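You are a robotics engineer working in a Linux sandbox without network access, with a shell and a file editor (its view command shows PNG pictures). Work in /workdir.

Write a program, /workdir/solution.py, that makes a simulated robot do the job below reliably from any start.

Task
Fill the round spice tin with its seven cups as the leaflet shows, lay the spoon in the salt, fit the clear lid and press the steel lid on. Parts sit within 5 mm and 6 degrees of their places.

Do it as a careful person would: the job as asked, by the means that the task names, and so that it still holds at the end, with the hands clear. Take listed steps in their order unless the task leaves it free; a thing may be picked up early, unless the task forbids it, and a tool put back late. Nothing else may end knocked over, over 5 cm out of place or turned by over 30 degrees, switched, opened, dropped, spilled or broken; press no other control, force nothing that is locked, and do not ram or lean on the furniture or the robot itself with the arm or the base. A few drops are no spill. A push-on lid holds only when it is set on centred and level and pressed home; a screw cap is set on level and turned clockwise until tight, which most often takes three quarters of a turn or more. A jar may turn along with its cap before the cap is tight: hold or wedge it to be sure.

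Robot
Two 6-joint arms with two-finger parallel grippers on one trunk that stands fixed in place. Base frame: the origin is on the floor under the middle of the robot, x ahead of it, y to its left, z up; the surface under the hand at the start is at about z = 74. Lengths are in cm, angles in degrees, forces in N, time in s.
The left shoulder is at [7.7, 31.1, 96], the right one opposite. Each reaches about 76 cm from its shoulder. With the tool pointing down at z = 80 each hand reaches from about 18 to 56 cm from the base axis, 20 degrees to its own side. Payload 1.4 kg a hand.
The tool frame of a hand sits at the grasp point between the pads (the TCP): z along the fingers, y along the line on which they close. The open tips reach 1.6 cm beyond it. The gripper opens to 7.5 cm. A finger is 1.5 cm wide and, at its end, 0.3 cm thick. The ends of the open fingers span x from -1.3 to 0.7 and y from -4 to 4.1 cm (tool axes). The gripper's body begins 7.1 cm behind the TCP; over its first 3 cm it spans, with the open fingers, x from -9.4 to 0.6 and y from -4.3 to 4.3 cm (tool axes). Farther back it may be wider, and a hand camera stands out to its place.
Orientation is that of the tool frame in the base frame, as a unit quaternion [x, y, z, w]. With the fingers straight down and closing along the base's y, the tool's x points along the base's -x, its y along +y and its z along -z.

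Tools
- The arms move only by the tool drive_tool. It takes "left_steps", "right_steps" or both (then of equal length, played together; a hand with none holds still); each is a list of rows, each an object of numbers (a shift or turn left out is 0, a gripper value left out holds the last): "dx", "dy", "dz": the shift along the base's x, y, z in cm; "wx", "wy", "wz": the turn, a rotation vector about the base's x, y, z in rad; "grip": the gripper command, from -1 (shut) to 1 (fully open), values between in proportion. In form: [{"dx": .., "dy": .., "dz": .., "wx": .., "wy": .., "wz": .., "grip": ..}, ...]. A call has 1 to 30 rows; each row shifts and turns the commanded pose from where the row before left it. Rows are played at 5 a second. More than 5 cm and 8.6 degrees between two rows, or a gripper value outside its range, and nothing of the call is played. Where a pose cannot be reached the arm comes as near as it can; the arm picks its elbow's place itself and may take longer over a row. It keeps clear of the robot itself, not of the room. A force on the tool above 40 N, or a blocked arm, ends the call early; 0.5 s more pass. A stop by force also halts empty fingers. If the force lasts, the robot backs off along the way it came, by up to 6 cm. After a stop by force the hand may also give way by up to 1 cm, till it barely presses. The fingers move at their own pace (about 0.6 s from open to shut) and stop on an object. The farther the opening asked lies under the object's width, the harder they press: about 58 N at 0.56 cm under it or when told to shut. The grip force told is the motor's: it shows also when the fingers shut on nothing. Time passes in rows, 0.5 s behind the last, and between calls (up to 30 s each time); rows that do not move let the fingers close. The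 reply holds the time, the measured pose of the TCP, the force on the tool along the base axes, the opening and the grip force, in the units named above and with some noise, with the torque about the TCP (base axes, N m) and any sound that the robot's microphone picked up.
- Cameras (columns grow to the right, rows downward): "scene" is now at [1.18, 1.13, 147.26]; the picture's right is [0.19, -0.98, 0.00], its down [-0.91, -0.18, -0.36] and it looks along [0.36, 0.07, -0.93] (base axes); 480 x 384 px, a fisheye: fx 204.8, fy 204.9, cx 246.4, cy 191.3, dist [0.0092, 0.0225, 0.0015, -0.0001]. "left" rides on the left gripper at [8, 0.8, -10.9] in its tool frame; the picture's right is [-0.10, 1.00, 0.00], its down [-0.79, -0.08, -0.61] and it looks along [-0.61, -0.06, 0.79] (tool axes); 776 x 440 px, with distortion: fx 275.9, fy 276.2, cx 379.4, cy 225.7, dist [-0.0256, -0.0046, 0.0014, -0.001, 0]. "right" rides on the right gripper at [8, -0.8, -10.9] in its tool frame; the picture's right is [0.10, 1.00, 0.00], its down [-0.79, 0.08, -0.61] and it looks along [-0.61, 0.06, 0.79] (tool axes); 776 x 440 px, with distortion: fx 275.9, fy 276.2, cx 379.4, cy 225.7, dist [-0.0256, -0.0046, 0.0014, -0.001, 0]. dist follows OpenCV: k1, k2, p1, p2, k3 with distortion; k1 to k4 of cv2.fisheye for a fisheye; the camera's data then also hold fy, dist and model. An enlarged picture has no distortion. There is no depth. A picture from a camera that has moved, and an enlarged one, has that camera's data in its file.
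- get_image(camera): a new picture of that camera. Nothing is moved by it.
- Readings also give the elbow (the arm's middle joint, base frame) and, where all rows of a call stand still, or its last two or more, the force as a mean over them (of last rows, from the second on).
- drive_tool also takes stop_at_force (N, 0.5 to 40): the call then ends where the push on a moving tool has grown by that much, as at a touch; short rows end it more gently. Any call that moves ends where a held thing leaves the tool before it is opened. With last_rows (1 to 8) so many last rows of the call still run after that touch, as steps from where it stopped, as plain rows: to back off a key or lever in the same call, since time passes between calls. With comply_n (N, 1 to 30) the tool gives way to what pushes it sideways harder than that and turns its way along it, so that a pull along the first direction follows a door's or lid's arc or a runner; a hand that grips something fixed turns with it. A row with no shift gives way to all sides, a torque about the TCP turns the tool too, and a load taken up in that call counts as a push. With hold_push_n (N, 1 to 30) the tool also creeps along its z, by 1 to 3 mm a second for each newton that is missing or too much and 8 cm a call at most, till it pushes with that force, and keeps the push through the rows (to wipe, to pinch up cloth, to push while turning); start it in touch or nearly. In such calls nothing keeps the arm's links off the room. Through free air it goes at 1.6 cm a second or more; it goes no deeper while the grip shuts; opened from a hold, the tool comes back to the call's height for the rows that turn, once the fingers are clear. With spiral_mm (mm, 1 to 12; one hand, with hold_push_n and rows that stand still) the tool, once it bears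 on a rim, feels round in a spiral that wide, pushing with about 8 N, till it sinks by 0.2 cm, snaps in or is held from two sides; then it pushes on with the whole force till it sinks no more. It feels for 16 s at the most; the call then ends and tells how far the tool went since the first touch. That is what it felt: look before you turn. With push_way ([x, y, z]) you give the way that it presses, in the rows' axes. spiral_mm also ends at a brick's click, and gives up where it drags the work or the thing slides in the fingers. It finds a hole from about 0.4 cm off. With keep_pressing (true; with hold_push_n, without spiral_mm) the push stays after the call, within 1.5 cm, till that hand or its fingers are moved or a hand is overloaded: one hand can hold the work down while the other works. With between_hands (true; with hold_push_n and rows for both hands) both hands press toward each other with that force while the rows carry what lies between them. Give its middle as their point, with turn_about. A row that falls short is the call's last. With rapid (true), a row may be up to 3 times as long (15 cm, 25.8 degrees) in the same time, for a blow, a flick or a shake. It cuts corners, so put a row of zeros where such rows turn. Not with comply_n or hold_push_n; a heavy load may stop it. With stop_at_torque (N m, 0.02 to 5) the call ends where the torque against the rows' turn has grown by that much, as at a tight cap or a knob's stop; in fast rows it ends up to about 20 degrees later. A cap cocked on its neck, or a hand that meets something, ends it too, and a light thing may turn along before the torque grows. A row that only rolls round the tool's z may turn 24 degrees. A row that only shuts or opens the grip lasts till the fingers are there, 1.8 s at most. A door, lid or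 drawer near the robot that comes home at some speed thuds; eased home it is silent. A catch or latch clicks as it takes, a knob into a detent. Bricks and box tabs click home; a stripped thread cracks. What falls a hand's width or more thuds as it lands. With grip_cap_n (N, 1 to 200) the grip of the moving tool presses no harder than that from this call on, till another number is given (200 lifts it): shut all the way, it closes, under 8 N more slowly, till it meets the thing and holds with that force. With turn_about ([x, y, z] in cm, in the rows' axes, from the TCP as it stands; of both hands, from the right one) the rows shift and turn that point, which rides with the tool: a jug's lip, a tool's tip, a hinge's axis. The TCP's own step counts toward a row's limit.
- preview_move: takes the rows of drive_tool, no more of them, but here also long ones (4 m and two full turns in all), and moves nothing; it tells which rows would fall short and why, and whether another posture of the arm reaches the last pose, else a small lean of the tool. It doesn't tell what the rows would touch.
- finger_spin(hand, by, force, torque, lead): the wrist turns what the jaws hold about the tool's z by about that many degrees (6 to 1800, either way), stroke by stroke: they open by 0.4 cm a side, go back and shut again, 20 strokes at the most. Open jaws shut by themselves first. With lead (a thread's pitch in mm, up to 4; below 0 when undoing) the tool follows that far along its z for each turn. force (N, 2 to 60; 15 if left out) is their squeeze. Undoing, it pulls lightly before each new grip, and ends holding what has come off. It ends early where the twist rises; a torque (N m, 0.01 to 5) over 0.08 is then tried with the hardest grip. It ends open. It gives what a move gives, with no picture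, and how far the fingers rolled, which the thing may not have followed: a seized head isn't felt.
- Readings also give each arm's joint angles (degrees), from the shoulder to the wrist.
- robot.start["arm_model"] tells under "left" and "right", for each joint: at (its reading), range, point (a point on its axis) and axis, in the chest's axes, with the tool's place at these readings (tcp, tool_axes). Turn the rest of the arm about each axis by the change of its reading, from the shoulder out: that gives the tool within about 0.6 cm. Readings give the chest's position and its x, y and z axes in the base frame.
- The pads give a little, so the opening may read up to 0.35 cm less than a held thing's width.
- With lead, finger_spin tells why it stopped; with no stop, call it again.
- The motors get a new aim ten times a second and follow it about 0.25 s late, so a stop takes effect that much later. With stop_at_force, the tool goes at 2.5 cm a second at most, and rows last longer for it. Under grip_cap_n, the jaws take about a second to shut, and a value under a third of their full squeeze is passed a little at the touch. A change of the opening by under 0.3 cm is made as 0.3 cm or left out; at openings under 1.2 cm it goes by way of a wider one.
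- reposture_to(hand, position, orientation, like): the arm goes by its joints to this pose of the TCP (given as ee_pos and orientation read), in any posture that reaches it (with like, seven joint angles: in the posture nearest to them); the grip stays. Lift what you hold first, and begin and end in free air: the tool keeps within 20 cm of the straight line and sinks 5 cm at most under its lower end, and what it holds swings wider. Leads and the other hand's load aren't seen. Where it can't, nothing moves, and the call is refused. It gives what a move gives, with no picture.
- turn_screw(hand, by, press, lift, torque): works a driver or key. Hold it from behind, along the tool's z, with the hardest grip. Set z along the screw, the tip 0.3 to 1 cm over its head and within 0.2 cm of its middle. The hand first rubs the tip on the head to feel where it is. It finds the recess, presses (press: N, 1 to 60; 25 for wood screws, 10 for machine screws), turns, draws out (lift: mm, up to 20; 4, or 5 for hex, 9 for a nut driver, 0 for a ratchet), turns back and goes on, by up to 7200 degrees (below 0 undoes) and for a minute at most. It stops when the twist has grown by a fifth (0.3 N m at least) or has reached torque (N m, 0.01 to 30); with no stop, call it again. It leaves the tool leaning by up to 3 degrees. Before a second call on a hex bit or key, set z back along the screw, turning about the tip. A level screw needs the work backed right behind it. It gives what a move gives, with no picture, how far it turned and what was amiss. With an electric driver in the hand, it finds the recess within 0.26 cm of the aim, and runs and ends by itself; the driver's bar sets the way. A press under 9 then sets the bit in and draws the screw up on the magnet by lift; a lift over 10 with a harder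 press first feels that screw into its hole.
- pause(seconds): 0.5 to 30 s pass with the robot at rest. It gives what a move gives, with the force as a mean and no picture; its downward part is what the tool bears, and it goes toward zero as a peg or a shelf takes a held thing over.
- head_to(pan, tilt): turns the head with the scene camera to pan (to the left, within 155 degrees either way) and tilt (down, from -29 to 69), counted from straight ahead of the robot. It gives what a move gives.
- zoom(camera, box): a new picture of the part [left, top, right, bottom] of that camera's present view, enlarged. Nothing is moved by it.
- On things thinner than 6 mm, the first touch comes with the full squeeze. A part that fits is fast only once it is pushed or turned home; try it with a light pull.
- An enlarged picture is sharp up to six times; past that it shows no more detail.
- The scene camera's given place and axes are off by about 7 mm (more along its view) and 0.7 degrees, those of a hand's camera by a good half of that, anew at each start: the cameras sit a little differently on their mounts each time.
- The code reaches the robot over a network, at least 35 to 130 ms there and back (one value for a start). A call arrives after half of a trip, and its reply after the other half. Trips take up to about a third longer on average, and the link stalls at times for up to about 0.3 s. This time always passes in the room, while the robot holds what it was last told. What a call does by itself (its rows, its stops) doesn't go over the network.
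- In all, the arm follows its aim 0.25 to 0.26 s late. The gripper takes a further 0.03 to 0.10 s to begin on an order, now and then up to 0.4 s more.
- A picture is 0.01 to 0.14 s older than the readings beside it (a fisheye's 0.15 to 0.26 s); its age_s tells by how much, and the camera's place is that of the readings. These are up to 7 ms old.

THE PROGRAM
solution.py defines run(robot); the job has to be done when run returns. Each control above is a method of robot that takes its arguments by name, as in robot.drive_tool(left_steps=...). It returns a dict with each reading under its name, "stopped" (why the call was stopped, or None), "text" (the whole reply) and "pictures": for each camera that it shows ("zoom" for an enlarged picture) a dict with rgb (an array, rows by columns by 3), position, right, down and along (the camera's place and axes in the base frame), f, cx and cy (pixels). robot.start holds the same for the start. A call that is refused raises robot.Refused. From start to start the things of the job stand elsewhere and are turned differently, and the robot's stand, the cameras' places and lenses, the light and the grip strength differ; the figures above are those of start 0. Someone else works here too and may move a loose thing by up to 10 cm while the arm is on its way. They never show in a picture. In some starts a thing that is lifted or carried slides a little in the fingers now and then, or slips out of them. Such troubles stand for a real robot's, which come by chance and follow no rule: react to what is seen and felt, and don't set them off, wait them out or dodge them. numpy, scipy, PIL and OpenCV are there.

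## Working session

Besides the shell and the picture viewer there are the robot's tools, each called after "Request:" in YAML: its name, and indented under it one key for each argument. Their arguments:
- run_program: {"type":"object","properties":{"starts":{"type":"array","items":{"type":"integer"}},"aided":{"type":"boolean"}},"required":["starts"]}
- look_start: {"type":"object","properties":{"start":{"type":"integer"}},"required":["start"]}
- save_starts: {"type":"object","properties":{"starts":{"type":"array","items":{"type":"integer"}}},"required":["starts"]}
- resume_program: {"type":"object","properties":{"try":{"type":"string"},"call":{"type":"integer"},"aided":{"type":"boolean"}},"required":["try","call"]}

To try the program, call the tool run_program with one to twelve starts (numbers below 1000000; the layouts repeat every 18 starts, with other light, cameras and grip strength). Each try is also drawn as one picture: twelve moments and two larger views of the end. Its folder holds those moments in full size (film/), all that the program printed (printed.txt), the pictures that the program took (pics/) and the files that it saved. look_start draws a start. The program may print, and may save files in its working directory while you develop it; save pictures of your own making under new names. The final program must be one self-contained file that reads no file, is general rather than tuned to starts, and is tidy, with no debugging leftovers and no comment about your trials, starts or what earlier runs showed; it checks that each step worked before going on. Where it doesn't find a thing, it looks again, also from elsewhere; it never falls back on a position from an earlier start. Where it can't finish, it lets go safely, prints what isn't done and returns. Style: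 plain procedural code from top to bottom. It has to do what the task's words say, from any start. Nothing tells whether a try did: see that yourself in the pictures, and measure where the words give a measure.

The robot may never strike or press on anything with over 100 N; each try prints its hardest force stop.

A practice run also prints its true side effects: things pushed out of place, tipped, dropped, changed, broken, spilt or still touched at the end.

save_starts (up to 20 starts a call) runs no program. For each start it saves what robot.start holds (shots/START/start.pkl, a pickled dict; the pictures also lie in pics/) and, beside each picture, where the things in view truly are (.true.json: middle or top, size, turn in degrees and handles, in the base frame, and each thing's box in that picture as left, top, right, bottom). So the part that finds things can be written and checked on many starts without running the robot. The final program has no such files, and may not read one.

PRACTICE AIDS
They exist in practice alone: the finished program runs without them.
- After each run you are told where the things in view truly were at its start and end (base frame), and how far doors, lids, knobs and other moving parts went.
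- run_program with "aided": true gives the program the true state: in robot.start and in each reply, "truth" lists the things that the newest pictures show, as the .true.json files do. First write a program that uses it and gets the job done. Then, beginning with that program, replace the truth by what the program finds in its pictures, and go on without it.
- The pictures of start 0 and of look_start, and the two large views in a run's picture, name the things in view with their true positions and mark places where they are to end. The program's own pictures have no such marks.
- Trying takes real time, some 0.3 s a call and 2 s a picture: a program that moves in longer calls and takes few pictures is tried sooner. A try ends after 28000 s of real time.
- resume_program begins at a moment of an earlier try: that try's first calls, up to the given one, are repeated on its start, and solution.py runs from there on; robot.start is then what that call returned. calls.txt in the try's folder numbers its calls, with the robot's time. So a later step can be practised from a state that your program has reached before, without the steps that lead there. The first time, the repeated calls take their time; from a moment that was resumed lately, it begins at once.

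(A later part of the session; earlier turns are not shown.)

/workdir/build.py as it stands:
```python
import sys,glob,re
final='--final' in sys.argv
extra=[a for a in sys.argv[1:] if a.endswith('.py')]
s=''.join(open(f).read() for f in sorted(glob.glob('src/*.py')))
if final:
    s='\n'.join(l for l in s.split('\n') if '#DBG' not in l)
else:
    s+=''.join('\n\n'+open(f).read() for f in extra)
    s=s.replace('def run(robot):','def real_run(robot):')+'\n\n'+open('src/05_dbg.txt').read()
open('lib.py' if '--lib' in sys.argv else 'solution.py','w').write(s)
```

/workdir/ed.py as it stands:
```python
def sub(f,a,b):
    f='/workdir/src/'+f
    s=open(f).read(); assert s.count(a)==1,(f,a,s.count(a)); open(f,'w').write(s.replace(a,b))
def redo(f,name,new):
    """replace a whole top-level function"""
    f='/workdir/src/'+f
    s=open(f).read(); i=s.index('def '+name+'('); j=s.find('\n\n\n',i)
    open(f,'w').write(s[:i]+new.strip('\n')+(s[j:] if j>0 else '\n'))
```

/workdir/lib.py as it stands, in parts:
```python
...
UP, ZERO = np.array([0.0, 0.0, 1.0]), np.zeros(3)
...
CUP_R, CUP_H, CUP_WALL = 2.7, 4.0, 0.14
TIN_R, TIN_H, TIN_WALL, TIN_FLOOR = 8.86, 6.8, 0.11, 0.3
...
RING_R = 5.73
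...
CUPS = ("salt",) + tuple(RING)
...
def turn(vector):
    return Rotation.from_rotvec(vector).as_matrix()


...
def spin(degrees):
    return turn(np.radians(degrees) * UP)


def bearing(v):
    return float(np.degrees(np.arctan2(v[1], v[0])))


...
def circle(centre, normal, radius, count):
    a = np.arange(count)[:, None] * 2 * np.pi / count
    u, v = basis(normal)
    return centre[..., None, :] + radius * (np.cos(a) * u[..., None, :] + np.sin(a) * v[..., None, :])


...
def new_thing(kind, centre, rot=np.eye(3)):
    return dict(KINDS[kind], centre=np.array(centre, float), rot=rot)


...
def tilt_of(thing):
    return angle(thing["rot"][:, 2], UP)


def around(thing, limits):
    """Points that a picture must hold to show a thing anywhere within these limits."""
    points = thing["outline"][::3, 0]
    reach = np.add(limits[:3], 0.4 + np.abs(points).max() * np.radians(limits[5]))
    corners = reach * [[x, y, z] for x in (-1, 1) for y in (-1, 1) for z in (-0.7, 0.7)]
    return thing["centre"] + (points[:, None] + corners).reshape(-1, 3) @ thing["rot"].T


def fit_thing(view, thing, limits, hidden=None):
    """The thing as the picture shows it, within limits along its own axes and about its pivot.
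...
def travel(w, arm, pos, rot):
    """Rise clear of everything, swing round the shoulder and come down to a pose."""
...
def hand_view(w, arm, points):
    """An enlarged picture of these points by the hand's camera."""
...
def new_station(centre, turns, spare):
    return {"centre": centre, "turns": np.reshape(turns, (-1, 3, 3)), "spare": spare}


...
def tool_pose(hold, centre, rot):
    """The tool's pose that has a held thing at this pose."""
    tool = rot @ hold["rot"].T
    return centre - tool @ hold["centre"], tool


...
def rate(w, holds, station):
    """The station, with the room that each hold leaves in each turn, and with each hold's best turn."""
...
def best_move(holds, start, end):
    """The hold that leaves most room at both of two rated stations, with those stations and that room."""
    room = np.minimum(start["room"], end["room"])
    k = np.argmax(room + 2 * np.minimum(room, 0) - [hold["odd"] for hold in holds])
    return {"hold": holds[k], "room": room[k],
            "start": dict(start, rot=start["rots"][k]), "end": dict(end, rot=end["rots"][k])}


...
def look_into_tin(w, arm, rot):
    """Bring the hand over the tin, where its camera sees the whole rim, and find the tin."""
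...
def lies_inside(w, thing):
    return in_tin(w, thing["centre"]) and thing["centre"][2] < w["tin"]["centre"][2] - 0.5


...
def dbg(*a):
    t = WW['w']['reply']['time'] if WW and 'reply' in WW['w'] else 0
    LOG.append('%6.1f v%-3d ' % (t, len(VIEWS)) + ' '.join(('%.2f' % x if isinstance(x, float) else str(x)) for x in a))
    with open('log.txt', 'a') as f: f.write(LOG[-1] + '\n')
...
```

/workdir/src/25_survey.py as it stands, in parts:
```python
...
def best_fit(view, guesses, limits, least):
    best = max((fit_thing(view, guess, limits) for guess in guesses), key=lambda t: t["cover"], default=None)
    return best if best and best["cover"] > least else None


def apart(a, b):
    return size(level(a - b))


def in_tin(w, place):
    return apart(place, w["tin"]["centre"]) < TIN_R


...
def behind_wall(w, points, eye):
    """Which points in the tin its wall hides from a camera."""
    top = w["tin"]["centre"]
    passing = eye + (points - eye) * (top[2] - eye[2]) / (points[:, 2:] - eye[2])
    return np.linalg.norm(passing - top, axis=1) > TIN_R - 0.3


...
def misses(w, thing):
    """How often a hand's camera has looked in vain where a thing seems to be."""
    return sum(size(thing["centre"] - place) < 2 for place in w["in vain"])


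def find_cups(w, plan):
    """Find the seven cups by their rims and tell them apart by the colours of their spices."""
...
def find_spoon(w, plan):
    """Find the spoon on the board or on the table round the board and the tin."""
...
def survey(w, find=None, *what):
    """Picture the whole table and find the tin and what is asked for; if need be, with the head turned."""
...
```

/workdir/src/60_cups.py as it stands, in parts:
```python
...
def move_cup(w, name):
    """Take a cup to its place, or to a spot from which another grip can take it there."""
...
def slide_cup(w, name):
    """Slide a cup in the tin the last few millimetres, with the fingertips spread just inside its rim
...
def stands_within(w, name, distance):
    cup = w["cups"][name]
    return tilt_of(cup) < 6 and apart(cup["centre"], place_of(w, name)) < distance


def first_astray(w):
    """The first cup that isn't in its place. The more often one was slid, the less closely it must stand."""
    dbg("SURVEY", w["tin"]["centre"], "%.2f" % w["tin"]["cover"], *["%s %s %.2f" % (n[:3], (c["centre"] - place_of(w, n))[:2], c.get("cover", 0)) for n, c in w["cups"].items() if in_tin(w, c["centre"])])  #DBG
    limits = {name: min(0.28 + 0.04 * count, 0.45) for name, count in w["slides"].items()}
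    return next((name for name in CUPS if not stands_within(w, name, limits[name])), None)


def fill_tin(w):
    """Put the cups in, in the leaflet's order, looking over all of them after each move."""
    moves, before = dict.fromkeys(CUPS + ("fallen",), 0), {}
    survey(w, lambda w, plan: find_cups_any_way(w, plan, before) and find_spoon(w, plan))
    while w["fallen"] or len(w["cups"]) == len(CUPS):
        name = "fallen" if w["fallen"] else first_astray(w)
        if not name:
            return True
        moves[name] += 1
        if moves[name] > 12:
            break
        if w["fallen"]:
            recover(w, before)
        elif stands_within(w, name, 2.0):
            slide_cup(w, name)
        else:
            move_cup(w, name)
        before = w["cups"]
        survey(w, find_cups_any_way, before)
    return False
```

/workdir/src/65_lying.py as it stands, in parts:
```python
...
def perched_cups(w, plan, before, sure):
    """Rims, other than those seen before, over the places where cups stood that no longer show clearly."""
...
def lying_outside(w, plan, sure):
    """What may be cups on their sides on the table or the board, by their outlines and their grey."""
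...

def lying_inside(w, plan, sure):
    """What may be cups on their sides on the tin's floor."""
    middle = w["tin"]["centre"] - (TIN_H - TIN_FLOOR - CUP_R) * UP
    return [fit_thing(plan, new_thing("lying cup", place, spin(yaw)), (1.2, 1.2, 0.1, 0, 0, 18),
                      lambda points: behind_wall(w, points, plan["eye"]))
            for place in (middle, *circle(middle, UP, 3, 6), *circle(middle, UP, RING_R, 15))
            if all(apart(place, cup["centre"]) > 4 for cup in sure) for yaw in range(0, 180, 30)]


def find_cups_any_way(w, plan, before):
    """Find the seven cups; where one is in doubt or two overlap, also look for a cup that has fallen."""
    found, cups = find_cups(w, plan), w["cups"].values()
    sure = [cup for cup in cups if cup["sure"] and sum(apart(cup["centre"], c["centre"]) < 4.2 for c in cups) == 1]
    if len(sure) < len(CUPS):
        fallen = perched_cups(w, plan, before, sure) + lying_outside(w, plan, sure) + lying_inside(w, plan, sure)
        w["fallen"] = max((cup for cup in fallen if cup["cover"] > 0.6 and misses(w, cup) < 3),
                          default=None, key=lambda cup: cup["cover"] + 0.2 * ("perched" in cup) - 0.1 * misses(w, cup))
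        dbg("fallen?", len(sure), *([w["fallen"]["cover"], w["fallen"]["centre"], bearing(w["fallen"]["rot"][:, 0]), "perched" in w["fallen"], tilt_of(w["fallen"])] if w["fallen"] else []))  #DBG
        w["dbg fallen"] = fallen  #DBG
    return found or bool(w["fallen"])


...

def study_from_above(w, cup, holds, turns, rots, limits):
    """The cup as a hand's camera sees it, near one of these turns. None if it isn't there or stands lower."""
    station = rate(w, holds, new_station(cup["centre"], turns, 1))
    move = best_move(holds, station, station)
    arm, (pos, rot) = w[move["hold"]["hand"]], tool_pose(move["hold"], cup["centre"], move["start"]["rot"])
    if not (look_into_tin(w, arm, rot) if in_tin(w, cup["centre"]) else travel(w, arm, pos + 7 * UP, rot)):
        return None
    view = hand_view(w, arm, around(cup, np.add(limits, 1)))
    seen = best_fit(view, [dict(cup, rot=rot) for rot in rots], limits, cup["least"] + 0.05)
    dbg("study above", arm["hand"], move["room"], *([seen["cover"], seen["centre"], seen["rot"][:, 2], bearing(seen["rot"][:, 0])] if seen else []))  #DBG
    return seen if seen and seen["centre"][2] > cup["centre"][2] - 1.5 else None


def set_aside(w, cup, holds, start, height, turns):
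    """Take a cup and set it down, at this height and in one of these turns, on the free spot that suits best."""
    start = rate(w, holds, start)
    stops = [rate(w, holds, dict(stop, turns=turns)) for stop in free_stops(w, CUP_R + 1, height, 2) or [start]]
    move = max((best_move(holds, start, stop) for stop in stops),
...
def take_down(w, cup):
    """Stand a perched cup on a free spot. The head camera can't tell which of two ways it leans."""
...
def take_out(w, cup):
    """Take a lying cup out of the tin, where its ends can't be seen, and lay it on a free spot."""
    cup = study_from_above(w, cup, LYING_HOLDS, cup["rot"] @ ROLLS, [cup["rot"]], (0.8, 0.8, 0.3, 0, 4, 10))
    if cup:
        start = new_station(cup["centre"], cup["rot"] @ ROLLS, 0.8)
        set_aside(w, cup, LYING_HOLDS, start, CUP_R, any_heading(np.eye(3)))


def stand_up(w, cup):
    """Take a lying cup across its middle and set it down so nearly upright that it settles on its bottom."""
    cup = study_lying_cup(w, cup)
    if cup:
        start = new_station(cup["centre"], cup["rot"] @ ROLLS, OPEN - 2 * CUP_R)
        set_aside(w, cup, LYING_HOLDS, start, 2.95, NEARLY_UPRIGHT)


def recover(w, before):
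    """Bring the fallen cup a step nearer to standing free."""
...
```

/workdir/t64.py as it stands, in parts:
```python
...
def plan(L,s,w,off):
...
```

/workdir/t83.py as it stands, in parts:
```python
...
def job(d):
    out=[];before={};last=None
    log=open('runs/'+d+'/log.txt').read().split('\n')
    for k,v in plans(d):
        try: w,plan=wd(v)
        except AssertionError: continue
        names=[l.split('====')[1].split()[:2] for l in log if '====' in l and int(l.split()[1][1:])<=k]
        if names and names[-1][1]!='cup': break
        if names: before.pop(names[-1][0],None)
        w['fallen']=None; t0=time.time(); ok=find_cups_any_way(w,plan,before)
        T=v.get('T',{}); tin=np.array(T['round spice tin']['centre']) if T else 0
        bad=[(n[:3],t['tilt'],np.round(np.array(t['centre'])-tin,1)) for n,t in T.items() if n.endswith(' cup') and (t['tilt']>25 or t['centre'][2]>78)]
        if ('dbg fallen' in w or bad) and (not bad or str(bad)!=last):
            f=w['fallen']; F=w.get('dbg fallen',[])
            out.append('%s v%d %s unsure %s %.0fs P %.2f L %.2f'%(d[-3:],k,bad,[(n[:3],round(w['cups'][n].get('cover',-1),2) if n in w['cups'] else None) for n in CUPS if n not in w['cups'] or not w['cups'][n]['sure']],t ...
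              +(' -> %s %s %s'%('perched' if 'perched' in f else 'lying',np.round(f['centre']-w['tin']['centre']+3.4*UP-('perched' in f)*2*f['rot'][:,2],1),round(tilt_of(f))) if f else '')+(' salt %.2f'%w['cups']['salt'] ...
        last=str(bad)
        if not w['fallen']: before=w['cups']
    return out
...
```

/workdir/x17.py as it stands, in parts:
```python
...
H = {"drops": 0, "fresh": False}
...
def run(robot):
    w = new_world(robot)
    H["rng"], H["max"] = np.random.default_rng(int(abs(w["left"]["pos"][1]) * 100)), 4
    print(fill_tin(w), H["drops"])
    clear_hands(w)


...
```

View /tmp/a.png

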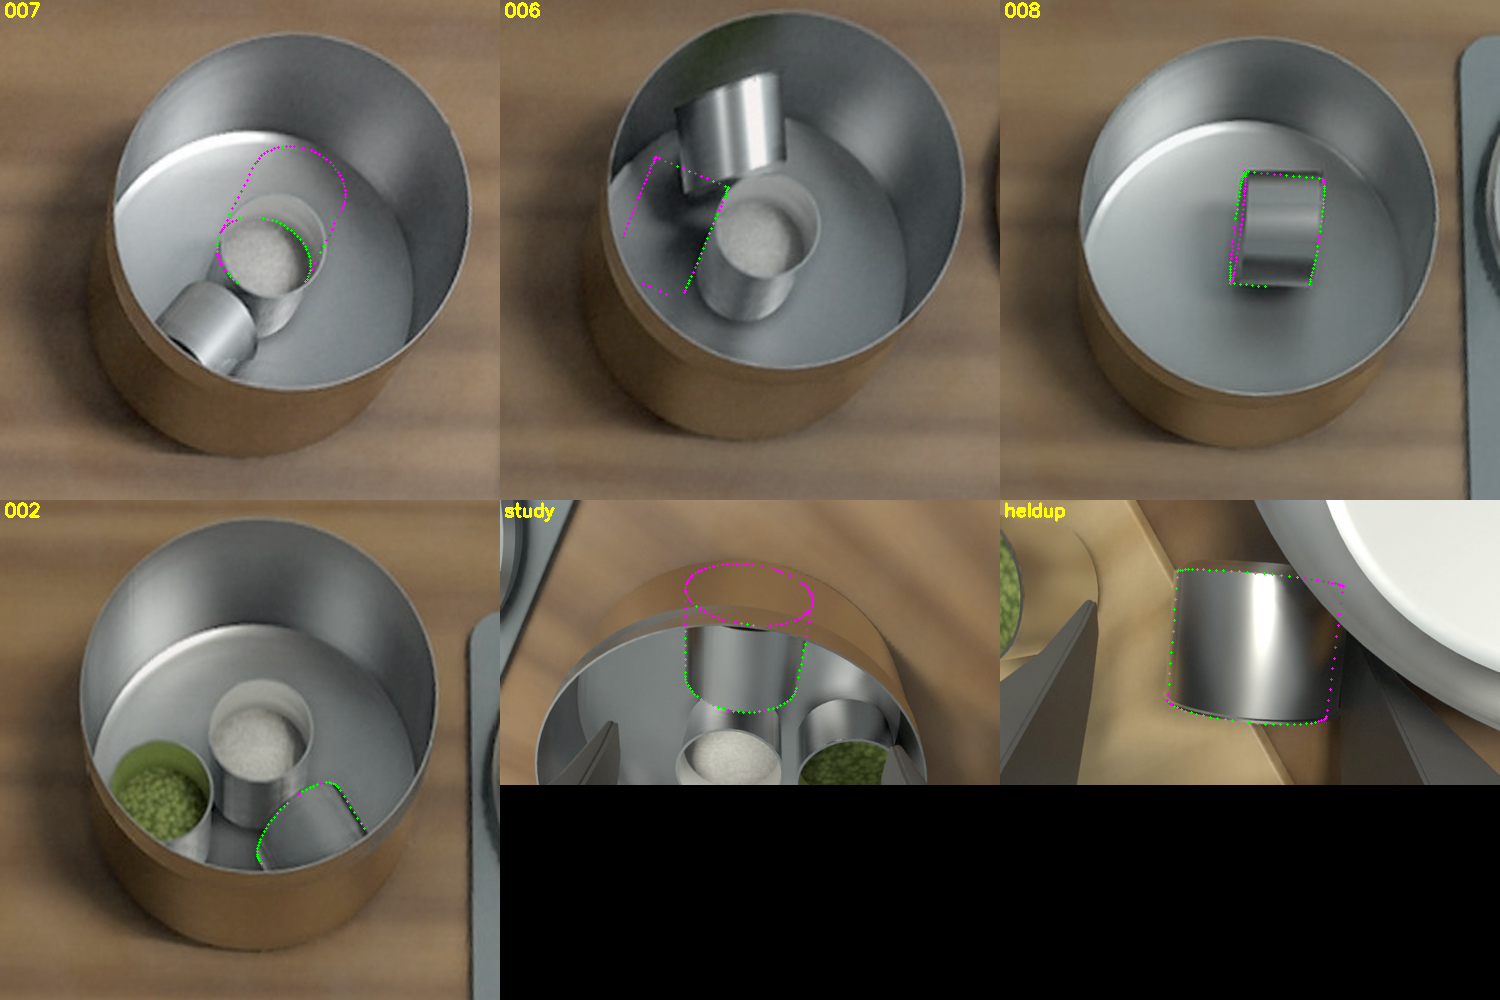

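```bash
cd /workdir && python3 - <<'EOF'
from ed import *
redo('65_lying.py','lying_inside','''def lying_inside(w, plan, sure):
    """What may be cups on their sides in the tin, flat on its floor or leaning on its wall."""
    middle = w["tin"]["centre"] - (TIN_H - TIN_FLOOR - CUP_R) * UP
    places = [middle, *circle(middle, UP, 3, 6), *circle(middle, UP, RING_R, 15)]
    guesses = [new_thing("lying cup", place, spin(yaw)) for place in places for yaw in range(0, 180, 30)]
    guesses += [new_thing("lying cup", place + 0.4 * UP, spin(bearing(place - middle)) @ turn([0, -0.5, 0]))
                for place in places[7:]]
    return [fit_thing(plan, guess, (1.2, 1.2, 0.1, 0, 0, 18), lambda points: behind_wall(w, points, plan["eye"]))
            for guess in guesses if all(apart(guess["centre"], cup["centre"]) > 4 for cup in sure)]
''')
redo('65_lying.py','find_cups_any_way','''def beyond_doubt(w, name):
    """Whether a cup shows clearly and apart from the others. Bare steel in the tin may pass for salt."""
    cup = w["cups"][name]
    return (cup["sure"] and not (name == "salt" and in_tin(w, cup["centre"]) and not stands_within(w, name, 2.0))
            and all(other is cup or apart(cup["centre"], other["centre"]) > 4.2 for other in w["cups"].values()))


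def find_cups_any_way(w, plan, before):
    """Find the seven cups; where one is in doubt, also look for a cup that has fallen."""
    found = find_cups(w, plan)
    sure = {name: cup for name, cup in w["cups"].items() if beyond_doubt(w, name)}
    if len(sure) == len(CUPS) or len(w["in vain"]) > 15:
        return found
    cups = (perched_cups(w, plan, before, sure.values())
            + lying_outside(w, plan, sure.values()) + lying_inside(w, plan, sure.values()))
    w["dbg fallen"] = cups  #DBG
    least = 0.6 if found and not w["in vain"] else 0.52
    w["fallen"] = max((cup for cup in cups if cup["cover"] > least and misses(w, cup) < 3), default=None,
                      key=lambda cup: cup["cover"] + 0.1 * ("perched" in cup) - 0.1 * misses(w, cup))
    dbg("fallen?", len(sure), *([w["fallen"]["cover"], w["fallen"]["centre"], bearing(w["fallen"]["rot"][:, 0]), "perched" in w["fallen"], tilt_of(w["fallen"])] if w["fallen"] else []))  #DBG
    if w["fallen"]:
        w["cups"] = before if "perched" in w["fallen"] else {
            name: cup for name, cup in {**before, **sure}.items() if apart(cup["centre"], w["fallen"]["centre"]) > 4.2}
    return found or bool(w["fallen"])
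''')
redo('65_lying.py','study_from_above','''def study_from_above(w, cup, holds, turns, rots, limits):
    """The cup as a hand's camera sees it, near one of these turns.
    None if it isn't there, stands lower than it seemed or leaves the fingers no room."""
    station = rate(w, holds, new_station(cup["centre"], turns, 0.8))
    move = best_move(holds, station, station)
    arm, (pos, rot) = w[move["hold"]["hand"]], tool_pose(move["hold"], cup["centre"], move["start"]["rot"])
    if move["room"] < -0.25:
        dbg("study above no room", move["room"])  #DBG
        return None
    if not (look_into_tin(w, arm, rot) if in_tin(w, cup["centre"]) else travel(w, arm, pos + 7 * UP, rot)):
        return None
    view = hand_view(w, arm, around(cup, np.add(limits, 1)))
    seen = best_fit(view, [dict(cup, rot=rot) for rot in rots], limits, cup["least"] + 0.1,
                    lambda points: behind_wall(w, points, view["eye"]) & lies_inside(w, cup))
    dbg("study above", arm["hand"], move["room"], *([seen["cover"], seen["centre"], seen["rot"][:, 2], bearing(seen["rot"][:, 0])] if seen else []))  #DBG
    return seen if seen and seen["centre"][2] > cup["centre"][2] - 1.5 else None
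''')
redo('65_lying.py','recover','''def recover(w):
    """Bring the fallen cup a step nearer to standing free."""
    cup, w["fallen"] = w["fallen"], None
    w["in vain"].append(cup["centre"])
    if "perched" in cup:
        take_down(w, cup)
    elif in_tin(w, cup["centre"]):
        take_out(w, cup)
    else:
        stand_up(w, cup)
''')
redo('25_survey.py','best_fit','''def best_fit(view, guesses, limits, least, hidden=None):
    best = max((fit_thing(view, guess, limits, hidden) for guess in guesses), key=lambda t: t["cover"], default=None)
    return best if best and best["cover"] > least else None
''')
redo('60_cups.py','fill_tin','''def fill_tin(w):
    """Put the cups in, in the leaflet's order, looking over all of them after each move."""
    moves = dict.fromkeys(CUPS, 0)
    survey(w, lambda w, plan: find_cups_any_way(w, plan, {}) and find_spoon(w, plan))
    while w["fallen"] or len(w["cups"]) == len(CUPS):
        if w["fallen"]:
            recover(w)
        else:
            name = first_astray(w)
            if not name or moves[name] == 12:
                return not name
            moves[name] += 1
            if stands_within(w, name, 2.0):
                slide_cup(w, name)
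            else:
                move_cup(w, name)
        survey(w, find_cups_any_way, w["cups"])
    return False
''')
sub('65_lying.py','(0.8, 0.8, 0.3, 0, 4, 10))','(0.8, 0.8, 0.3, 0, 6, 10))')
EOF
python3 build.py --lib; sed -i "s/^    for k,v in plans(d):/    P=plans(d); fresh=[i for i,(k,v) in enumerate(P) if v.get('fresh') and any(t['tilt']>25 or t['centre'][2]>78 for n,t in v['T'].items() if n.endswith(' cup')) and not P[i-1][1].get('fresh')]\n    for i,(k,v) in enumerate(P):\n        if i not in fresh and i+1 not in fresh: continue/; s/w\['fallen'\]=None; t0=time.time(); ok=find_cups_any_way(w,plan,before)/w['fallen']=None; t0=time.time(); ok=find_cups_any_way(w,plan,before) if i in fresh else find_cups(w,plan)/; s/if ('dbg fallen' in w or bad) and (not bad or str(bad)!=last):/if i in fresh:/" t83.py; OMP_NUM_THREADS=1 timeout 570 python3 t83.py 085 084 | sed 's/array//g; s/np.float64//g' | cut -c1-220
```

```text
001 v7 [('sal', 180, ([-0.8,  1. , -1.1]))] unsure [] 1s P 0.00 L 0.00 salt 0.54
002 v7 [('sal', 87, ([-2.1, 11.8, -0.7]))] unsure [] 1s P 0.00 L 0.00 salt 0.60
002 v89 [('chi', 88, ([-5.3, -3.2, -0.5]))] unsure [('chi', None)] 10s P 0.00 L 0.71 -> lying [-5.7 -3.3 -0.4] 0 salt 0.56
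003 v44 [('chi', 0, ([-1.1,  0.9,  2.9]))] unsure [('fen', None)] 14s P 0.45 L 0.66 -> lying [-3.2  4.9 -0.4] 0 salt 0.60
003 v79 [('tur', 87, ([-5.3, -0.8, -0.4]))] unsure [('tur', None)] 9s P 0.37 L 0.90 -> lying [-5.7 -0.9 -0.4] 0 salt 0.63
006 v22 [('fen', 61, ([5.2, 1.7, 0. ]))] unsure [('fen', None)] 12s P 0.00 L 0.67 -> lying [ 5.2  1.7 -0.1] 29 salt 0.64
007 v29 [('fen', 87, ([-4.6,  3.7, -0.4]))] unsure [('fen', None)] 17s P 0.36 L 0.89 -> lying [-4.8  3.9 -0.5] 0 salt 0.61
008 v8 [('sal', 87, ([ 1.5, -1.5, -0.4]))] unsure [('sal', -1)] 16s P 0.00 L 0.55 salt -1.00
008 v54 [('sal', 43, ([-11.6,   2.4,  -0.4]))] unsure [] 1s P 0.00 L 0.00 salt -1.00
010 v22 [('fen', 87, ([ 2.6, -5.5, -0.4]))] unsure [('fen', None)] 12s P 0.00 L 0.69 -> lying [ 2.5 -5.6 -0.4] 0 salt 0.59
010 v48 [('fen', 11, ([0.3, 0.9, 2.9]))] unsure [('fen', None)] 13s P 0.87 L 0.59 -> perched [0.5 0.7 2.5] 10 salt 0.58
011 v47 [('fen', 35, ([ 0.1, -0.5,  2.6]))] unsure [('fen', None)] 13s P 0.80 L 0.54 -> perched [-0.1 -0.4  2.9] 36 salt 0.61
000 v7 [('sal', 87, ([-13.6,  24.1,   0.1]))] unsure [('sal', None)] 16s P 0.00 L 0.82 -> lying [-14.   24.2   0.1] 0
000 v23 [('sal', 61, ([-1.1,  5.7,  0. ]))] unsure [('sal', None)] 16s P 0.00 L 0.69 -> lying [-0.9  5.5 -0.4] 0
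000 v109 [('tur', 87, ([-5.6,  0.1, -0.4]))] unsure [('tur', None)] 9s P 0.37 L 0.79 -> lying [-5.9  0.4 -0.4] 0 salt 0.62
001 v76 [('chi', 0, ([-1.9,  3.7,  2.9]))] unsure [('chi', None)] 18s P 0.69 L 0.64 -> perched [-1.6  3.7  2.5] 0 salt 0.63
002 v11 [('sal', 87, ([-9. , 10.6, -0.7]))] unsure [('sal', None)] 16s P 0.00 L 0.75 -> lying [-9.2 10.8 -0.7] 0
002 v50 [('fen', 86, ([-2.9,  5.4, -0.4]))] unsure [('fen', None)] 11s P 0.00 L 0.72 -> lying [-3.2  5.4 -0.4] 0 salt 0.57
003 v36 [('fen', 22, ([0. , 0.2, 2.7]))] unsure [('fen', None)] 13s P 0.73 L 0.58 -> perched [-0.   0.1  2.7] 22 salt 0.60
004 v6 [('sal', 89, ([-31.5,  11.1, -60.8]))] unsure [('sal', -1)] 15s P 0.00 L 0.54 salt -1.00
005 v6 [('sal', 89, ([-2. ,  5.5, -0.5]))] unsure [('sal', None)] 16s P 0.00 L 0.72 -> lying [-2.1  5.5 -0.4] 0
005 v54 [('sal', 87, ([ 3.4, -4.6, -0.4])), ('fen', 180, ([-4.5,  3.8, -1.1]))] unsure [('sal', -1), ('fen', None)] 16s P 0.49 L 0.68 -> lying [ 3.2 -4.7 -0.4] 0 salt -1.00
006 v29 [('fen', 89, ([ 5.5,  2.1, -0.5]))] unsure [('fen', None)] 12s P 0.00 L 0.66 -> lying [-1.6  5.2 -0.4] 0 salt 0.64
007 v29 [('fen', 89, ([-4.5,  3.9, -0.5]))] unsure [('fen', None)] 12s P 0.00 L 0.78 -> lying [-4.8  4.2 -0.4] 0 salt 0.60
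008 v65 [('chi', 86, ([-5.6, -2.4, -0.4]))] unsure [('chi', None)] 10s P 0.00 L 0.71 -> lying [-5.9 -2.2 -0.4] 0 salt 0.58

010 v30 [('fen', 88, ([ 0.3, -6.2, -0.4]))] unsure [('fen', None)] 12s P 0.00 L 0.63 -> lying [-0.2 -6.3 -0.4] 0 salt 0.61
011 v40 [('fen', 0, ([-0.9,  2.1,  2.9]))] unsure [('fen', None)] 13s P 0.74 L 0.54 -> perched [-0.7  2.   2.5] 1 salt 0.61
```

```bash
cd /workdir && python3 - <<'EOF'
s=open('x17.py').read()
s=s.replace('''    print(fill_tin(w), H["drops"])
''','''    try: print(fill_tin(w), H["drops"])
    except SystemExit: print("all recovered")
''').replace("* 100)), 4","* 100)), 3")
open('x17.py','w').write(s)
EOF
python3 build.py x17.py && python3 -c "import solution" && cat > lg2.sh <<'EOF'
for f in runs/$1*/log.txt; do echo $f; grep -E "DROPPED|TRUE|STOPPED|fallen\?|study|Error|HELD UP|NOT SEEN|FALLB" $f | grep -vE "TRUE.* tilt (9|1[0-9]|20) from tin [1-9][0-9]" | cut -c1-130 | awk '!s[$3 $4 $5 $6 $7]++' | head -${2:-24}; done; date
EOF
```

```text
(no output)
```

Request:
run_program:
  starts: [90000,90002,90005,90006,90007,90009]
  aided: true

```text
start 90000: the program ran to its end; ended at 670 s after 371 calls; force stops 0; side effects: none; picture: runs/086_start90000/film.png
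truly, at the start (base frame, cm): round spice tin middle [43.5, -12.0, 77.4], turned -90.0 degrees; salt cup middle [27.2, 22.9, 76.8], turned -97.0 degrees; turmeric cup middle [37.8, 16.3, 76.8], turned 177.0 degrees; chilli cup middle [59.4, 26.2, 76.0], turned -12.0 degrees; fennel cup middle [49.0, 7.5, 76.8], turned -90.0 degrees; mustard cup middle [27.6, 31.8, 76.5], turned 11.0 degrees; coriander cup middle [49.8, 27.8, 76.8], turned -106.0 degrees; cumin cup middle [51.0, 17.7, 76.8], turned 158.0 degrees; little spice spoon middle [27.7, 3.9, 75.2], turned 149.0 degrees; clear inner lid middle [34.7, -56.6, 75.5], turned 24.0 degrees; spice tin lid middle [46.3, -33.1, 76.1], turned 89.0 degrees; square beech board middle [40.0, 16.5, 74.4], turned -90.0 degrees; grey drying mat middle [41.4, -41.5, 74.2], turned -91.0 degrees
truly, at the end (base frame, cm): round spice tin middle [43.5, -12.0, 77.4], turned -90.0 degrees; salt cup middle [41.0, -8.3, 76.3], turned -116.0 degrees; turmeric cup middle [37.8, 16.3, 76.8], turned 177.0 degrees; chilli cup middle [59.4, 26.2, 76.0], turned -12.0 degrees; fennel cup middle [49.0, 7.5, 76.8], turned -90.0 degrees; mustard cup middle [27.6, 31.8, 76.5], turned 11.0 degrees; coriander cup middle [49.8, 27.8, 76.8], turned -106.0 degrees; cumin cup middle [51.0, 17.7, 76.8], turned 158.0 degrees; little spice spoon middle [26.9, 4.3, 75.2], turned 134.0 degrees; clear inner lid middle [34.7, -56.6, 75.5], turned 24.0 degrees; spice tin lid middle [46.3, -33.1, 76.1], turned 89.0 degrees; grey drying mat middle [41.4, -41.5, 74.2], turned -91.0 degrees
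all recovered

start 90002: the program ran to its end; ended at 825 s after 378 calls; force stops 0; side effects: none; picture: runs/086_start90002/film.png
truly, at the start (base frame, cm): round spice tin middle [53.5, -2.0, 77.4], turned -90.0 degrees; salt cup middle [50.0, 17.5, 76.8], turned -90.0 degrees; turmeric cup middle [41.0, 26.5, 76.8], turned -90.0 degrees; chilli cup middle [59.0, 35.5, 76.8], turned -90.0 degrees; fennel cup middle [59.0, 17.5, 76.8], turned -90.0 degrees; mustard cup middle [52.9, 43.2, 76.0], turned -12.0 degrees; coriander cup middle [41.3, 40.3, 76.8], turned -9.0 degrees; cumin cup middle [63.4, 27.3, 76.8], turned -18.0 degrees; little spice spoon middle [39.7, 12.3, 75.0], turned 157.0 degrees; clear inner lid middle [39.7, -49.3, 75.5], turned 8.0 degrees; spice tin lid middle [54.7, -24.9, 76.1], turned 91.0 degrees; square beech board middle [50.0, 26.5, 74.4], turned -90.0 degrees; grey drying mat middle [50.0, -33.4, 74.2], turned -89.0 degrees
truly, at the end (base frame, cm): round spice tin middle [53.5, -2.1, 77.4], turned -90.0 degrees; salt cup middle [50.1, 9.2, 77.1], turned -119.0 degrees; turmeric cup middle [41.0, 26.5, 76.8], turned -90.0 degrees; chilli cup middle [59.0, 35.5, 76.8], turned -90.0 degrees; fennel cup middle [59.0, 17.5, 76.8], turned -90.0 degrees; mustard cup middle [52.9, 43.2, 76.0], turned -12.0 degrees; coriander cup middle [41.3, 40.3, 76.8], turned -9.0 degrees; cumin cup middle [63.4, 27.3, 76.8], turned -18.0 degrees; little spice spoon middle [39.7, 12.3, 75.0], turned 157.0 degrees; clear inner lid middle [39.7, -49.3, 75.5], turned 8.0 degrees; spice tin lid middle [54.7, -24.9, 76.1], turned 91.0 degrees
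False 1

start 90005: the program ran to its end; ended at 1068 s after 712 calls; force stops 0; side effects: none; picture: runs/086_start90005/film.png
truly, at the start (base frame, cm): round spice tin middle [51.3, -13.3, 77.4], turned -85.0 degrees; salt cup middle [39.3, 0.8, 76.5], turned 168.0 degrees; turmeric cup middle [38.3, 19.4, 76.8], turned 0.0 degrees; chilli cup middle [65.1, 26.8, 76.6], turned -36.0 degrees; fennel cup middle [59.0, 7.5, 76.8], turned -90.0 degrees; mustard cup middle [39.8, 29.1, 76.8], turned 52.0 degrees; coriander cup middle [49.7, 20.9, 76.8], turned 39.0 degrees; cumin cup middle [66.2, 16.0, 76.4], turned 127.0 degrees; little spice spoon middle [50.5, 9.7, 75.2], turned -30.0 degrees; clear inner lid middle [52.4, -57.7, 75.5], turned -178.0 degrees; spice tin lid middle [57.1, -37.8, 76.1], turned 81.0 degrees; square beech board middle [50.0, 16.5, 74.4], turned -90.0 degrees
truly, at the end (base frame, cm): round spice tin middle [51.4, -13.2, 77.4], turned -85.0 degrees; salt cup middle [51.6, -13.3, 76.3], turned -75.0 degrees; turmeric cup middle [36.9, -10.3, 76.0], turned -56.0 degrees; chilli cup middle [54.3, -8.4, 76.3], turned -60.0 degrees; fennel cup middle [48.6, -8.3, 76.3], turned 37.0 degrees; mustard cup middle [39.8, 29.1, 76.8], turned 52.0 degrees; coriander cup middle [49.7, 20.9, 76.8], turned 39.0 degrees; cumin cup middle [66.2, 16.0, 76.4], turned 127.0 degrees; little spice spoon middle [50.5, 9.7, 75.2], turned -30.0 degrees; clear inner lid middle [52.4, -57.7, 75.5], turned -178.0 degrees; spice tin lid middle [57.1, -37.8, 76.1], turned 81.0 degrees; grey drying mat middle [51.0, -45.4, 74.2], turned -99.0 degrees
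all recovered

start 90006: the program ran to its end; ended at 529 s after 327 calls; force stops 0; side effects: none; picture: runs/086_start90006/film.png
truly, at the start (base frame, cm): round spice tin middle [51.7, -24.2, 77.4], turned -88.0 degrees; salt cup middle [50.0, -2.5, 76.8], turned -90.0 degrees; turmeric cup middle [41.0, 6.5, 76.8], turned -90.0 degrees; chilli cup middle [68.3, 16.8, 76.0], turned -66.0 degrees; fennel cup middle [59.0, -2.5, 76.8], turned -90.0 degrees; mustard cup middle [58.5, 4.7, 76.8], turned -100.0 degrees; coriander cup middle [51.9, 12.9, 76.8], turned -103.0 degrees; cumin cup middle [68.9, 7.4, 76.0], turned 161.0 degrees; little spice spoon middle [44.4, -8.1, 74.7], turned -1.0 degrees; clear inner lid middle [50.5, -69.1, 75.5], turned 147.0 degrees; spice tin lid middle [56.0, -46.8, 76.1], turned 178.0 degrees
truly, at the end (base frame, cm): round spice tin middle [51.7, -24.2, 77.4], turned -88.0 degrees; salt cup middle [51.9, -24.2, 76.3], turned -112.0 degrees; turmeric cup middle [41.0, 6.5, 76.8], turned -90.0 degrees; chilli cup middle [68.3, 16.8, 76.0], turned -66.0 degrees; fennel cup middle [57.6, -23.2, 77.0], turned -79.0 degrees; mustard cup middle [58.5, 4.7, 76.8], turned -100.0 degrees; coriander cup middle [51.9, 12.9, 76.8], turned -102.0 degrees; cumin cup middle [68.9, 7.4, 76.0], turned 161.0 degrees; little spice spoon middle [44.4, -8.1, 74.7], turned -1.0 degrees; clear inner lid middle [50.5, -69.1, 75.5], turned 147.0 degrees; spice tin lid middle [56.0, -46.8, 76.1], turned 178.0 degrees
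False 1

start 90007: the program ran to its end; ended at 1371 s after 911 calls; force stops 0; side effects: none; picture: runs/086_start90007/film.png
truly, at the start (base frame, cm): round spice tin middle [50.5, -23.7, 77.4], turned -90.0 degrees; salt cup middle [49.9, -0.5, 76.8], turned -90.0 degrees; turmeric cup middle [38.6, 10.7, 76.8], turned -172.0 degrees; chilli cup middle [70.3, 12.7, 76.0], turned -151.0 degrees; fennel cup middle [63.2, 1.5, 76.8], turned -180.0 degrees; mustard cup middle [38.2, 21.1, 76.8], turned -169.0 degrees; coriander cup middle [50.4, 13.0, 76.8], turned -56.0 degrees; cumin cup middle [58.9, 8.4, 76.8], turned -90.0 degrees; little spice spoon middle [43.1, -4.7, 75.2], turned -128.0 degrees; clear inner lid middle [42.0, -71.8, 75.5], turned 174.0 degrees; spice tin lid middle [53.1, -49.2, 76.1], turned 21.0 degrees; grey drying mat middle [52.5, -56.7, 74.2], turned -92.0 degrees
truly, at the end (base frame, cm): round spice tin middle [50.6, -23.7, 77.4], turned -90.0 degrees; salt cup middle [50.6, -23.6, 76.3], turned -124.0 degrees; turmeric cup middle [56.4, -23.8, 76.3], turned 129.0 degrees; chilli cup middle [53.5, -18.6, 76.3], turned -135.0 degrees; fennel cup middle [47.8, -18.8, 76.3], turned -21.0 degrees; mustard cup middle [38.2, 21.1, 76.8], turned -169.0 degrees; coriander cup middle [50.4, 13.0, 76.8], turned -56.0 degrees; cumin cup middle [47.1, -12.5, 77.1], turned -118.0 degrees; little spice spoon middle [43.1, -4.7, 75.2], turned -128.0 degrees; clear inner lid middle [42.0, -71.8, 75.5], turned 174.0 degrees; spice tin lid middle [53.1, -49.2, 76.1], turned 21.0 degrees; grey drying mat middle [52.5, -56.7, 74.2], turned -92.0 degrees
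A move was cut short: stopped in row 18 (right hand): the held thing left the tool; the commanded pose is now the measured one
A move was cut short: stopped in row 5 (left hand): the held thing left the tool; the commanded pose is now the measured one
False 2

start 90009: the program ran to its end; ended at 1033 s after 667 calls; force stops 0; side effects: none; picture: runs/086_start90009/film.png
truly, at the start (base frame, cm): round spice tin middle [48.5, -7.0, 77.4], turned -90.0 degrees; salt cup middle [40.9, 6.8, 76.7], turned -108.0 degrees; turmeric cup middle [36.0, 21.5, 76.8], turned -90.0 degrees; chilli cup middle [54.2, 27.2, 76.8], turned -143.0 degrees; fennel cup middle [61.6, 14.0, 76.3], turned 88.0 degrees; mustard cup middle [33.2, 37.5, 76.4], turned -119.0 degrees; coriander cup middle [51.1, 37.5, 76.4], turned 55.0 degrees; cumin cup middle [64.9, 25.6, 76.0], turned -87.0 degrees; little spice spoon middle [31.0, 15.2, 74.9], turned 48.0 degrees; clear inner lid middle [40.9, -55.5, 75.5], turned -106.0 degrees; spice tin lid middle [43.2, -30.8, 76.1], turned -147.0 degrees; square beech board middle [45.0, 21.5, 74.4], turned -90.0 degrees; grey drying mat middle [44.9, -38.2, 74.2], turned -90.0 degrees
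truly, at the end (base frame, cm): round spice tin middle [48.5, -7.0, 77.4], turned -90.0 degrees; salt cup middle [48.5, -7.2, 76.3], turned -157.0 degrees; turmeric cup middle [36.0, 21.5, 76.8], turned -90.0 degrees; chilli cup middle [43.1, -7.7, 77.3], turned 173.0 degrees; fennel cup middle [45.8, -2.1, 76.3], turned -3.0 degrees; mustard cup middle [33.2, 37.5, 76.4], turned -119.0 degrees; coriander cup middle [51.1, 37.5, 76.4], turned 55.0 degrees; cumin cup middle [64.9, 25.6, 76.0], turned -87.0 degrees; little spice spoon middle [31.0, 15.2, 74.9], turned 48.0 degrees; clear inner lid middle [40.9, -55.5, 75.5], turned -106.0 degrees; spice tin lid middle [43.2, -30.8, 76.1], turned -147.0 degrees; grey drying mat middle [44.9, -38.2, 74.2], turned -90.0 degrees
False 3
```

```bash
cd /workdir && bash lg2.sh 086 26
```

```text
runs/086_start90000/log.txt
  72.3 v6   DROPPED salt cup [37.8   8.74 86.63]
  85.3 v7   fallen? 6 0.85469276 [31.17 11.56 77.5 ] 35.10 False 0.00
  85.3 v7   TRUE fresh salt cup [31.1, 12.6, 77.5] tilt 87 from tin 27.5 True
 112.2 v8   study left 0.60 0.79 0.47
 192.7 v19  NOT SEEN 0.18 [0.8  0.   0.11] 12.14
 192.7 v20  NOT SEEN 0.27 [1.38 1.68 1.95] 8.40
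 245.1 v26  DROPPED salt cup [44.76  0.71 87.27]
 257.9 v27  TRUE fresh salt cup [41.3, 6.7, 77.5] tilt 87 from tin 18.8 True
 272.1 v29  NOT SEEN 0.36 [-2.2   0.37  2.43] 12.67
 284.0 v30  fallen? 6 0.7937426 [41.41  5.73 77.5 ] 9.21 False 0.00
 284.0 v30  TRUE  salt cup [41.3, 6.7, 77.5] tilt 87 from tin 18.8 True
 312.6 v31  study left 0.60 0.85 0.45
 411.4 v45  DROPPED salt cup [ 41.2  -10.02  87.67]
 425.3 v46  fallen? 6 0.70 [40.23 -8.6  76.99] 153.28 False 0.00
 425.3 v46  TRUE fresh salt cup [41.0, -8.3, 76.3] tilt 0 from tin 4.5 True
 451.5 v48  study above right 0.06
 461.6 v49  fallen? 6 0.70 [40.28 -8.58 77.02] 151.97 False 0.00
 489.1 v51  study above right 0.09
 499.4 v52  fallen? 6 0.53236467 [69.13 31.06 76.7 ] 45.40 False 0.00
 528.0 v53  study left 0.53 0.43 0.52
 538.7 v54  fallen? 6 0.71 [40.26 -8.58 77.03] 151.83 False 0.00
 576.3 v57  fallen? 6 0.5432683 [69.11 31.05 76.7 ] 45.56 False 0.00
 604.7 v58  study left 0.54 0.45 0.38
 615.4 v59  fallen? 6 0.53155124 [69.07 31.03 76.7 ] 45.29 False 0.00
 642.8 v60  study left 0.55 0.46 0.47
 653.5 v61  fallen? 6
runs/086_start90002/log.txt
  66.3 v7   DROPPED salt cup [50.38  0.45 88.07]
  79.2 v8   fallen? 6 0.6363921 [50.51  8.46 76.7 ] 79.95 False 0.00
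  79.2 v8   TRUE fresh salt cup [49.8, 9.1, 77.1] tilt 55 from tin 11.8 True
 105.7 v9   study left 0.60 0.50 0.47
 116.6 v10  fallen? 6 0.5627818 [49.71 10.62 76.7 ] 103.94 False 0.00
 116.6 v10  TRUE  salt cup [50.1, 9.2, 77.1] tilt 56 from tin 11.8 True
 142.8 v11  study left 0.60 0.54 0.55
 153.4 v12  fallen? 6 0.6585212 [50.8   8.41 76.7 ] 89.44 False 0.00
 180.2 v13  study left 0.60 0.44 0.54
 191.3 v14  fallen? 6 0.52378416 [79.75 41.96 76.7 ] 45.79 False 0.00
 218.8 v15  study left -10.79 0.46 0.39
 229.4 v16  fallen? 6 0.6725589 [50.83  8.4  76.7 ] 90.64 False 0.00
 257.6 v17  study left 0.60 0.43 0.55
 268.4 v18  fallen? 6 0.5539045 [49.64 10.6  76.7 ] 103.61 False 0.00
 295.8 v19  study left 0.60 0.54 0.53
 306.6 v20  fallen? 6 0.56034386 [49.63 10.6  76.7 ] 103.26 False 0.00
 332.6 v21  study left 0.60 0.55 0.50
 343.4 v22  fallen? 6 0.5473938 [79.06 41.28 76.7 ] 45.09 False 0.00
 371.8 v23  study left -10.64 0.44 0.33
 382.6 v24  fallen? 6 0.5206498 [79.65 41.87 76.7 ] 45.96 False 0.00
 410.3 v25  study left -10.76 0.39 0.37
 421.0 v26  fallen? 6
 450.4 v28  NOT SEEN 0.26 [ 1.27  4.49 -0.58] 10.28
 492.5 v31  NOT SEEN 0.40 [ 1.3   1.54 -1.52] 5.27
 532.1 v34  NOT SEEN 0.39 [-0.06  2.13  0.49] 13.40
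 570.6 v37  NOT SEEN 0.28 [-1.49  0.1  -0.64] 6.58
runs/086_start90005/log.txt
  65.9 v6   DROPPED salt cup [ 49.3  -11.32  88.13]
  77.8 v7   fallen? 6 0.62 [57.33 -9.67 76.99] 165.37 False 0.00
  77.8 v7   TRUE fresh salt cup [56.5, -10.3, 76.3] tilt 0 from tin 5.9 True
 103.5 v9   study above right -0.14
 113.6 v10  fallen? 6 0.62 [57.3  -9.67 76.97] 165.85 False 0.00
 138.7 v12  study above right -0.13
 148.8 v13  fallen? 6 0.52290684 [79.16 32.08 76.7 ] 45.83 False 0.00
 175.5 v14  study left -10.46 0.36 0.33
 186.7 v15  fallen? 6 0.56 [54.15 -6.   76.97] 85.33 False 0.00
 186.7 v15  study above no room -0.71
 186.7 v16  fallen? 6 0.53 [54.12 -5.99 76.98] 85.45 False 0.00
 186.7 v16  study above no room -0.70
 186.7 v17  fallen? 6 0.52314293 [79.16 32.08 76.7 ] 45.49 False 0.00
 251.3 v18  study left -10.46 0.38 0.35
 262.5 v19  fallen? 6 0.62 [57.34 -9.67 76.97] 165.80 False 0.00
 298.7 v22  fallen? 6 0.56 [54.12 -6.   77.  ] 85.61 False 0.00
 298.7 v22  study above no room -0.68
 298.7 v23  fallen? 6 0.52961403 [79.2  32.12 76.7 ] 45.92 False 0.00
 344.9 v24  study left -10.47 0.41 0.33
 355.8 v25  fallen? 6
 563.1 v55  DROPPED fennel cup [ 52.68 -14.64  88.21]
 574.6 v56  fallen? 5 0.77 [ 51.21 -12.45  81.91] 0.00 True 0.33
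 574.6 v56  TRUE fresh fennel cup [49.8, -12.8, 80.3] tilt 0 from tin 1.6 True
 600.3 v58  study above right 0.60 0.84 [ 50.93 -12.42  82.34] [0. 0. 1.] -0.00
 911.2 v108 DROPPED turmeric cup [ 48.21 -11.45  88.79]
 923.4 v109 fallen? 3 0.81 [ 48.86 -10.    81.88] 0.00 True 1.55
runs/086_start90006/log.txt
 135.6 v20  DROPPED fennel cup [ 52.63 -27.64  88.76]
 146.0 v21  fallen? 6 0.64 [ 58.47 -23.75  77.02] 7.89 False 0.00
 146.0 v21  TRUE fresh fennel cup [57.6, -23.2, 77.0] tilt 87 from tin 6.0 True
 146.0 v21  study above no room -0.31
 146.0 v22  fallen? 6 0.65 [ 48.46 -22.31  76.98] 66.64 False 0.00
 146.0 v22  TRUE  fennel cup [57.6, -23.2, 77.0] tilt 87 from tin 6.0 True
 146.0 v22  study above no room -0.90
 146.0 v23  fallen? 6 0.5480935 [79.51 21.79 76.7 ] 44.82 False 0.00
 195.6 v24  study left -10.58 0.42 0.38
 207.2 v25  fallen? 6 0.57 [ 54.58 -20.63  77.01] 65.05 False 0.00
 227.6 v27  study above right 0.51
 235.9 v28  fallen? 6 0.65 [ 48.5  -22.18  77.  ] 64.94 False 0.00
 235.9 v29  fallen? 6 0.68 [ 58.48 -23.7   76.97] 10.77 False 0.00
 235.9 v29  study above no room -0.27
 235.9 v30  fallen? 6 0.58 [ 51.49 -19.25  77.01] 67.82 False 0.00
 235.9 v30  study above no room -0.43
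 235.9 v31  fallen? 6 0.58 [ 54.47 -20.5   76.97] 67.72 False 0.00
 298.2 v33  study above right 0.40
 306.5 v34  fallen? 6 0.56 [ 52.45 -19.64  76.99] 68.11 False 0.00
 326.3 v36  study above right -0.05
 334.6 v37  fallen? 6 0.534482 [77.82 20.09 76.7 ] 45.73 False 0.00
 358.9 v38  study left -10.29 0.47 0.38
 370.5 v39  fallen? 6 0.64 [ 58.41 -23.72  76.97] 6.61 False 0.00
 370.5 v39  study above no room -0.36
 370.5 v40  fallen? 6 0.66 [ 48.44 -22.28  76.96] 66.62 False 0.00
 370.5 v41  fallen? 6 0.5346395 [79.4  21.73 76.7 ] 44.66 False 0.00
runs/086_start90007/log.txt
 208.9 v28  DROPPED fennel cup [ 49.56 -23.34  87.86]
 219.4 v29  fallen? 6 0.86 [ 46.39 -19.76  76.99] 129.54 False 0.00
 219.4 v29  TRUE fresh fennel cup [46.8, -19.0, 77.0] tilt 86 from tin 6.0 True
 239.8 v31  study above right 0.32 0.67 [ 46.44 -19.95  76.82] [ 0.05 -0.06  1.  ] 133.71
 276.7 v36  STOPPED stopped in row 18 (right hand): the held thing left the tool; the commanded pose is now the measured one [1.2,
 288.2 v37  fallen? 6 0.717671 [ 39.44 -13.7   76.7 ] 134.05 False 0.00
 288.2 v37  TRUE  fennel cup [40.0, -12.9, 76.7] tilt 87 from tin 15.1 True
 311.9 v38  study right 0.60 0.86 0.49
 454.5 v61  fallen? 6 0.79 [ 47.05 -19.53  77.01] 151.90 False 0.00
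 454.5 v61  study above no room -0.30
 454.5 v62  fallen? 6 0.5565903 [78.13 21.43 76.7 ] 44.53 False 0.00
 493.7 v63  study left -10.37 0.47 0.47
 505.4 v64  fallen? 6 0.77 [ 47.08 -19.57  77.02] 151.91 False 0.00
 505.4 v64  study above no room -0.29
 505.4 v65  fallen? 6 0.56 [ 46.01 -22.72  77.01] 63.74 False 0.00
 505.4 v65  study above no room -0.89
 505.4 v66  fallen? 6 0.554005 [78.1  21.42 76.7 ] 44.18 False 0.00
 560.3 v67  study left -10.36 0.48 0.43
 572.0 v68  fallen? 6 0.53 [ 45.55 -21.99  77.01] 49.68 False 0.00
 572.0 v68  study above no room -0.86
 572.0 v69  fallen? 6 0.5466671 [78.14 21.41 76.7 ] 44.47 False 0.00
 612.4 v70  study left -10.37 0.47 0.51
 624.2 v71  fallen? 6 0.52 [ 45.57 -22.9   76.98] 80.74 False 0.00
 624.2 v71  study above no room -0.87
 624.2 v72  fallen? 6
 690.5 v77  STOPPED stopped in row 5 (left hand): the held thing left the tool; the commanded pose is now the measured one [3.7, -
runs/086_start90009/log.txt
 176.3 v27  DROPPED fennel cup [36.98 -1.74 87.57]
 189.2 v28  TRUE fresh fennel cup [38.9, 3.5, 76.0] tilt 0 from tin 14.2 True
 232.2 v34  DROPPED fennel cup [47.15 -5.77 88.46]
 244.7 v35  fallen? 5 0.78 [46.72 -2.82 76.94] 99.96 False 0.00
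 244.7 v35  TRUE fresh fennel cup [47.0, -2.0, 77.0] tilt 87 from tin 5.2 True
 272.8 v37  study above right 0.16 0.73 [46.49 -2.75 77.03] [ 0.01 -0.06  1.  ] 104.03
 346.7 v44  fallen? 6 0.55 [46.73 -7.28 76.98] 97.85 False 0.00
 346.7 v44  TRUE  fennel cup [32.7, -1.2, 76.7] tilt 87 from tin 16.8 True
 374.7 v46  study above right 0.60
 385.2 v47  fallen? 6 0.7592915 [32.15 -1.94 76.7 ] 114.71 False 0.00
 409.5 v48  study left 0.60 0.77 0.51
 574.0 v72  fallen? 6 0.66 [44.24 -3.1  77.03] 173.34 False 0.00
 574.0 v72  study above no room -0.71
 574.0 v73  fallen? 6 0.60 [43.35 -7.1  77.02] 85.14 False 0.00
 574.0 v73  study above no room -0.89
 574.0 v74  fallen? 6 0.66 [43.37 -2.38 78.09] 166.60 False 28.65
 574.0 v74  study above no room -0.70
 574.0 v75  fallen? 6 0.66 [43.34 -7.21 76.99] 81.60 False 0.00
 574.0 v75  study above no room -0.90
 574.0 v76  fallen? 6 0.5358973 [73.25 36.04 76.7 ] 45.20 False 0.00
 658.6 v77  study left -9.46 0.48 0.49
 669.5 v78  fallen? 6 0.66 [43.29 -7.2  77.04] 81.61 False 0.00
 669.5 v79  fallen? 6 0.66 [43.29 -2.35 78.11] 165.75 False 28.65
 669.5 v79  study above no room -0.69
 669.5 v80  fallen? 6 0.53 [49.07 -2.94 76.95] -7.24 False 0.00
 669.5 v81  fallen? 6 0.5374572 [73.23 36.04 76.7 ] 45.32 False 0.00
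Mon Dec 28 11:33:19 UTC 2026
```

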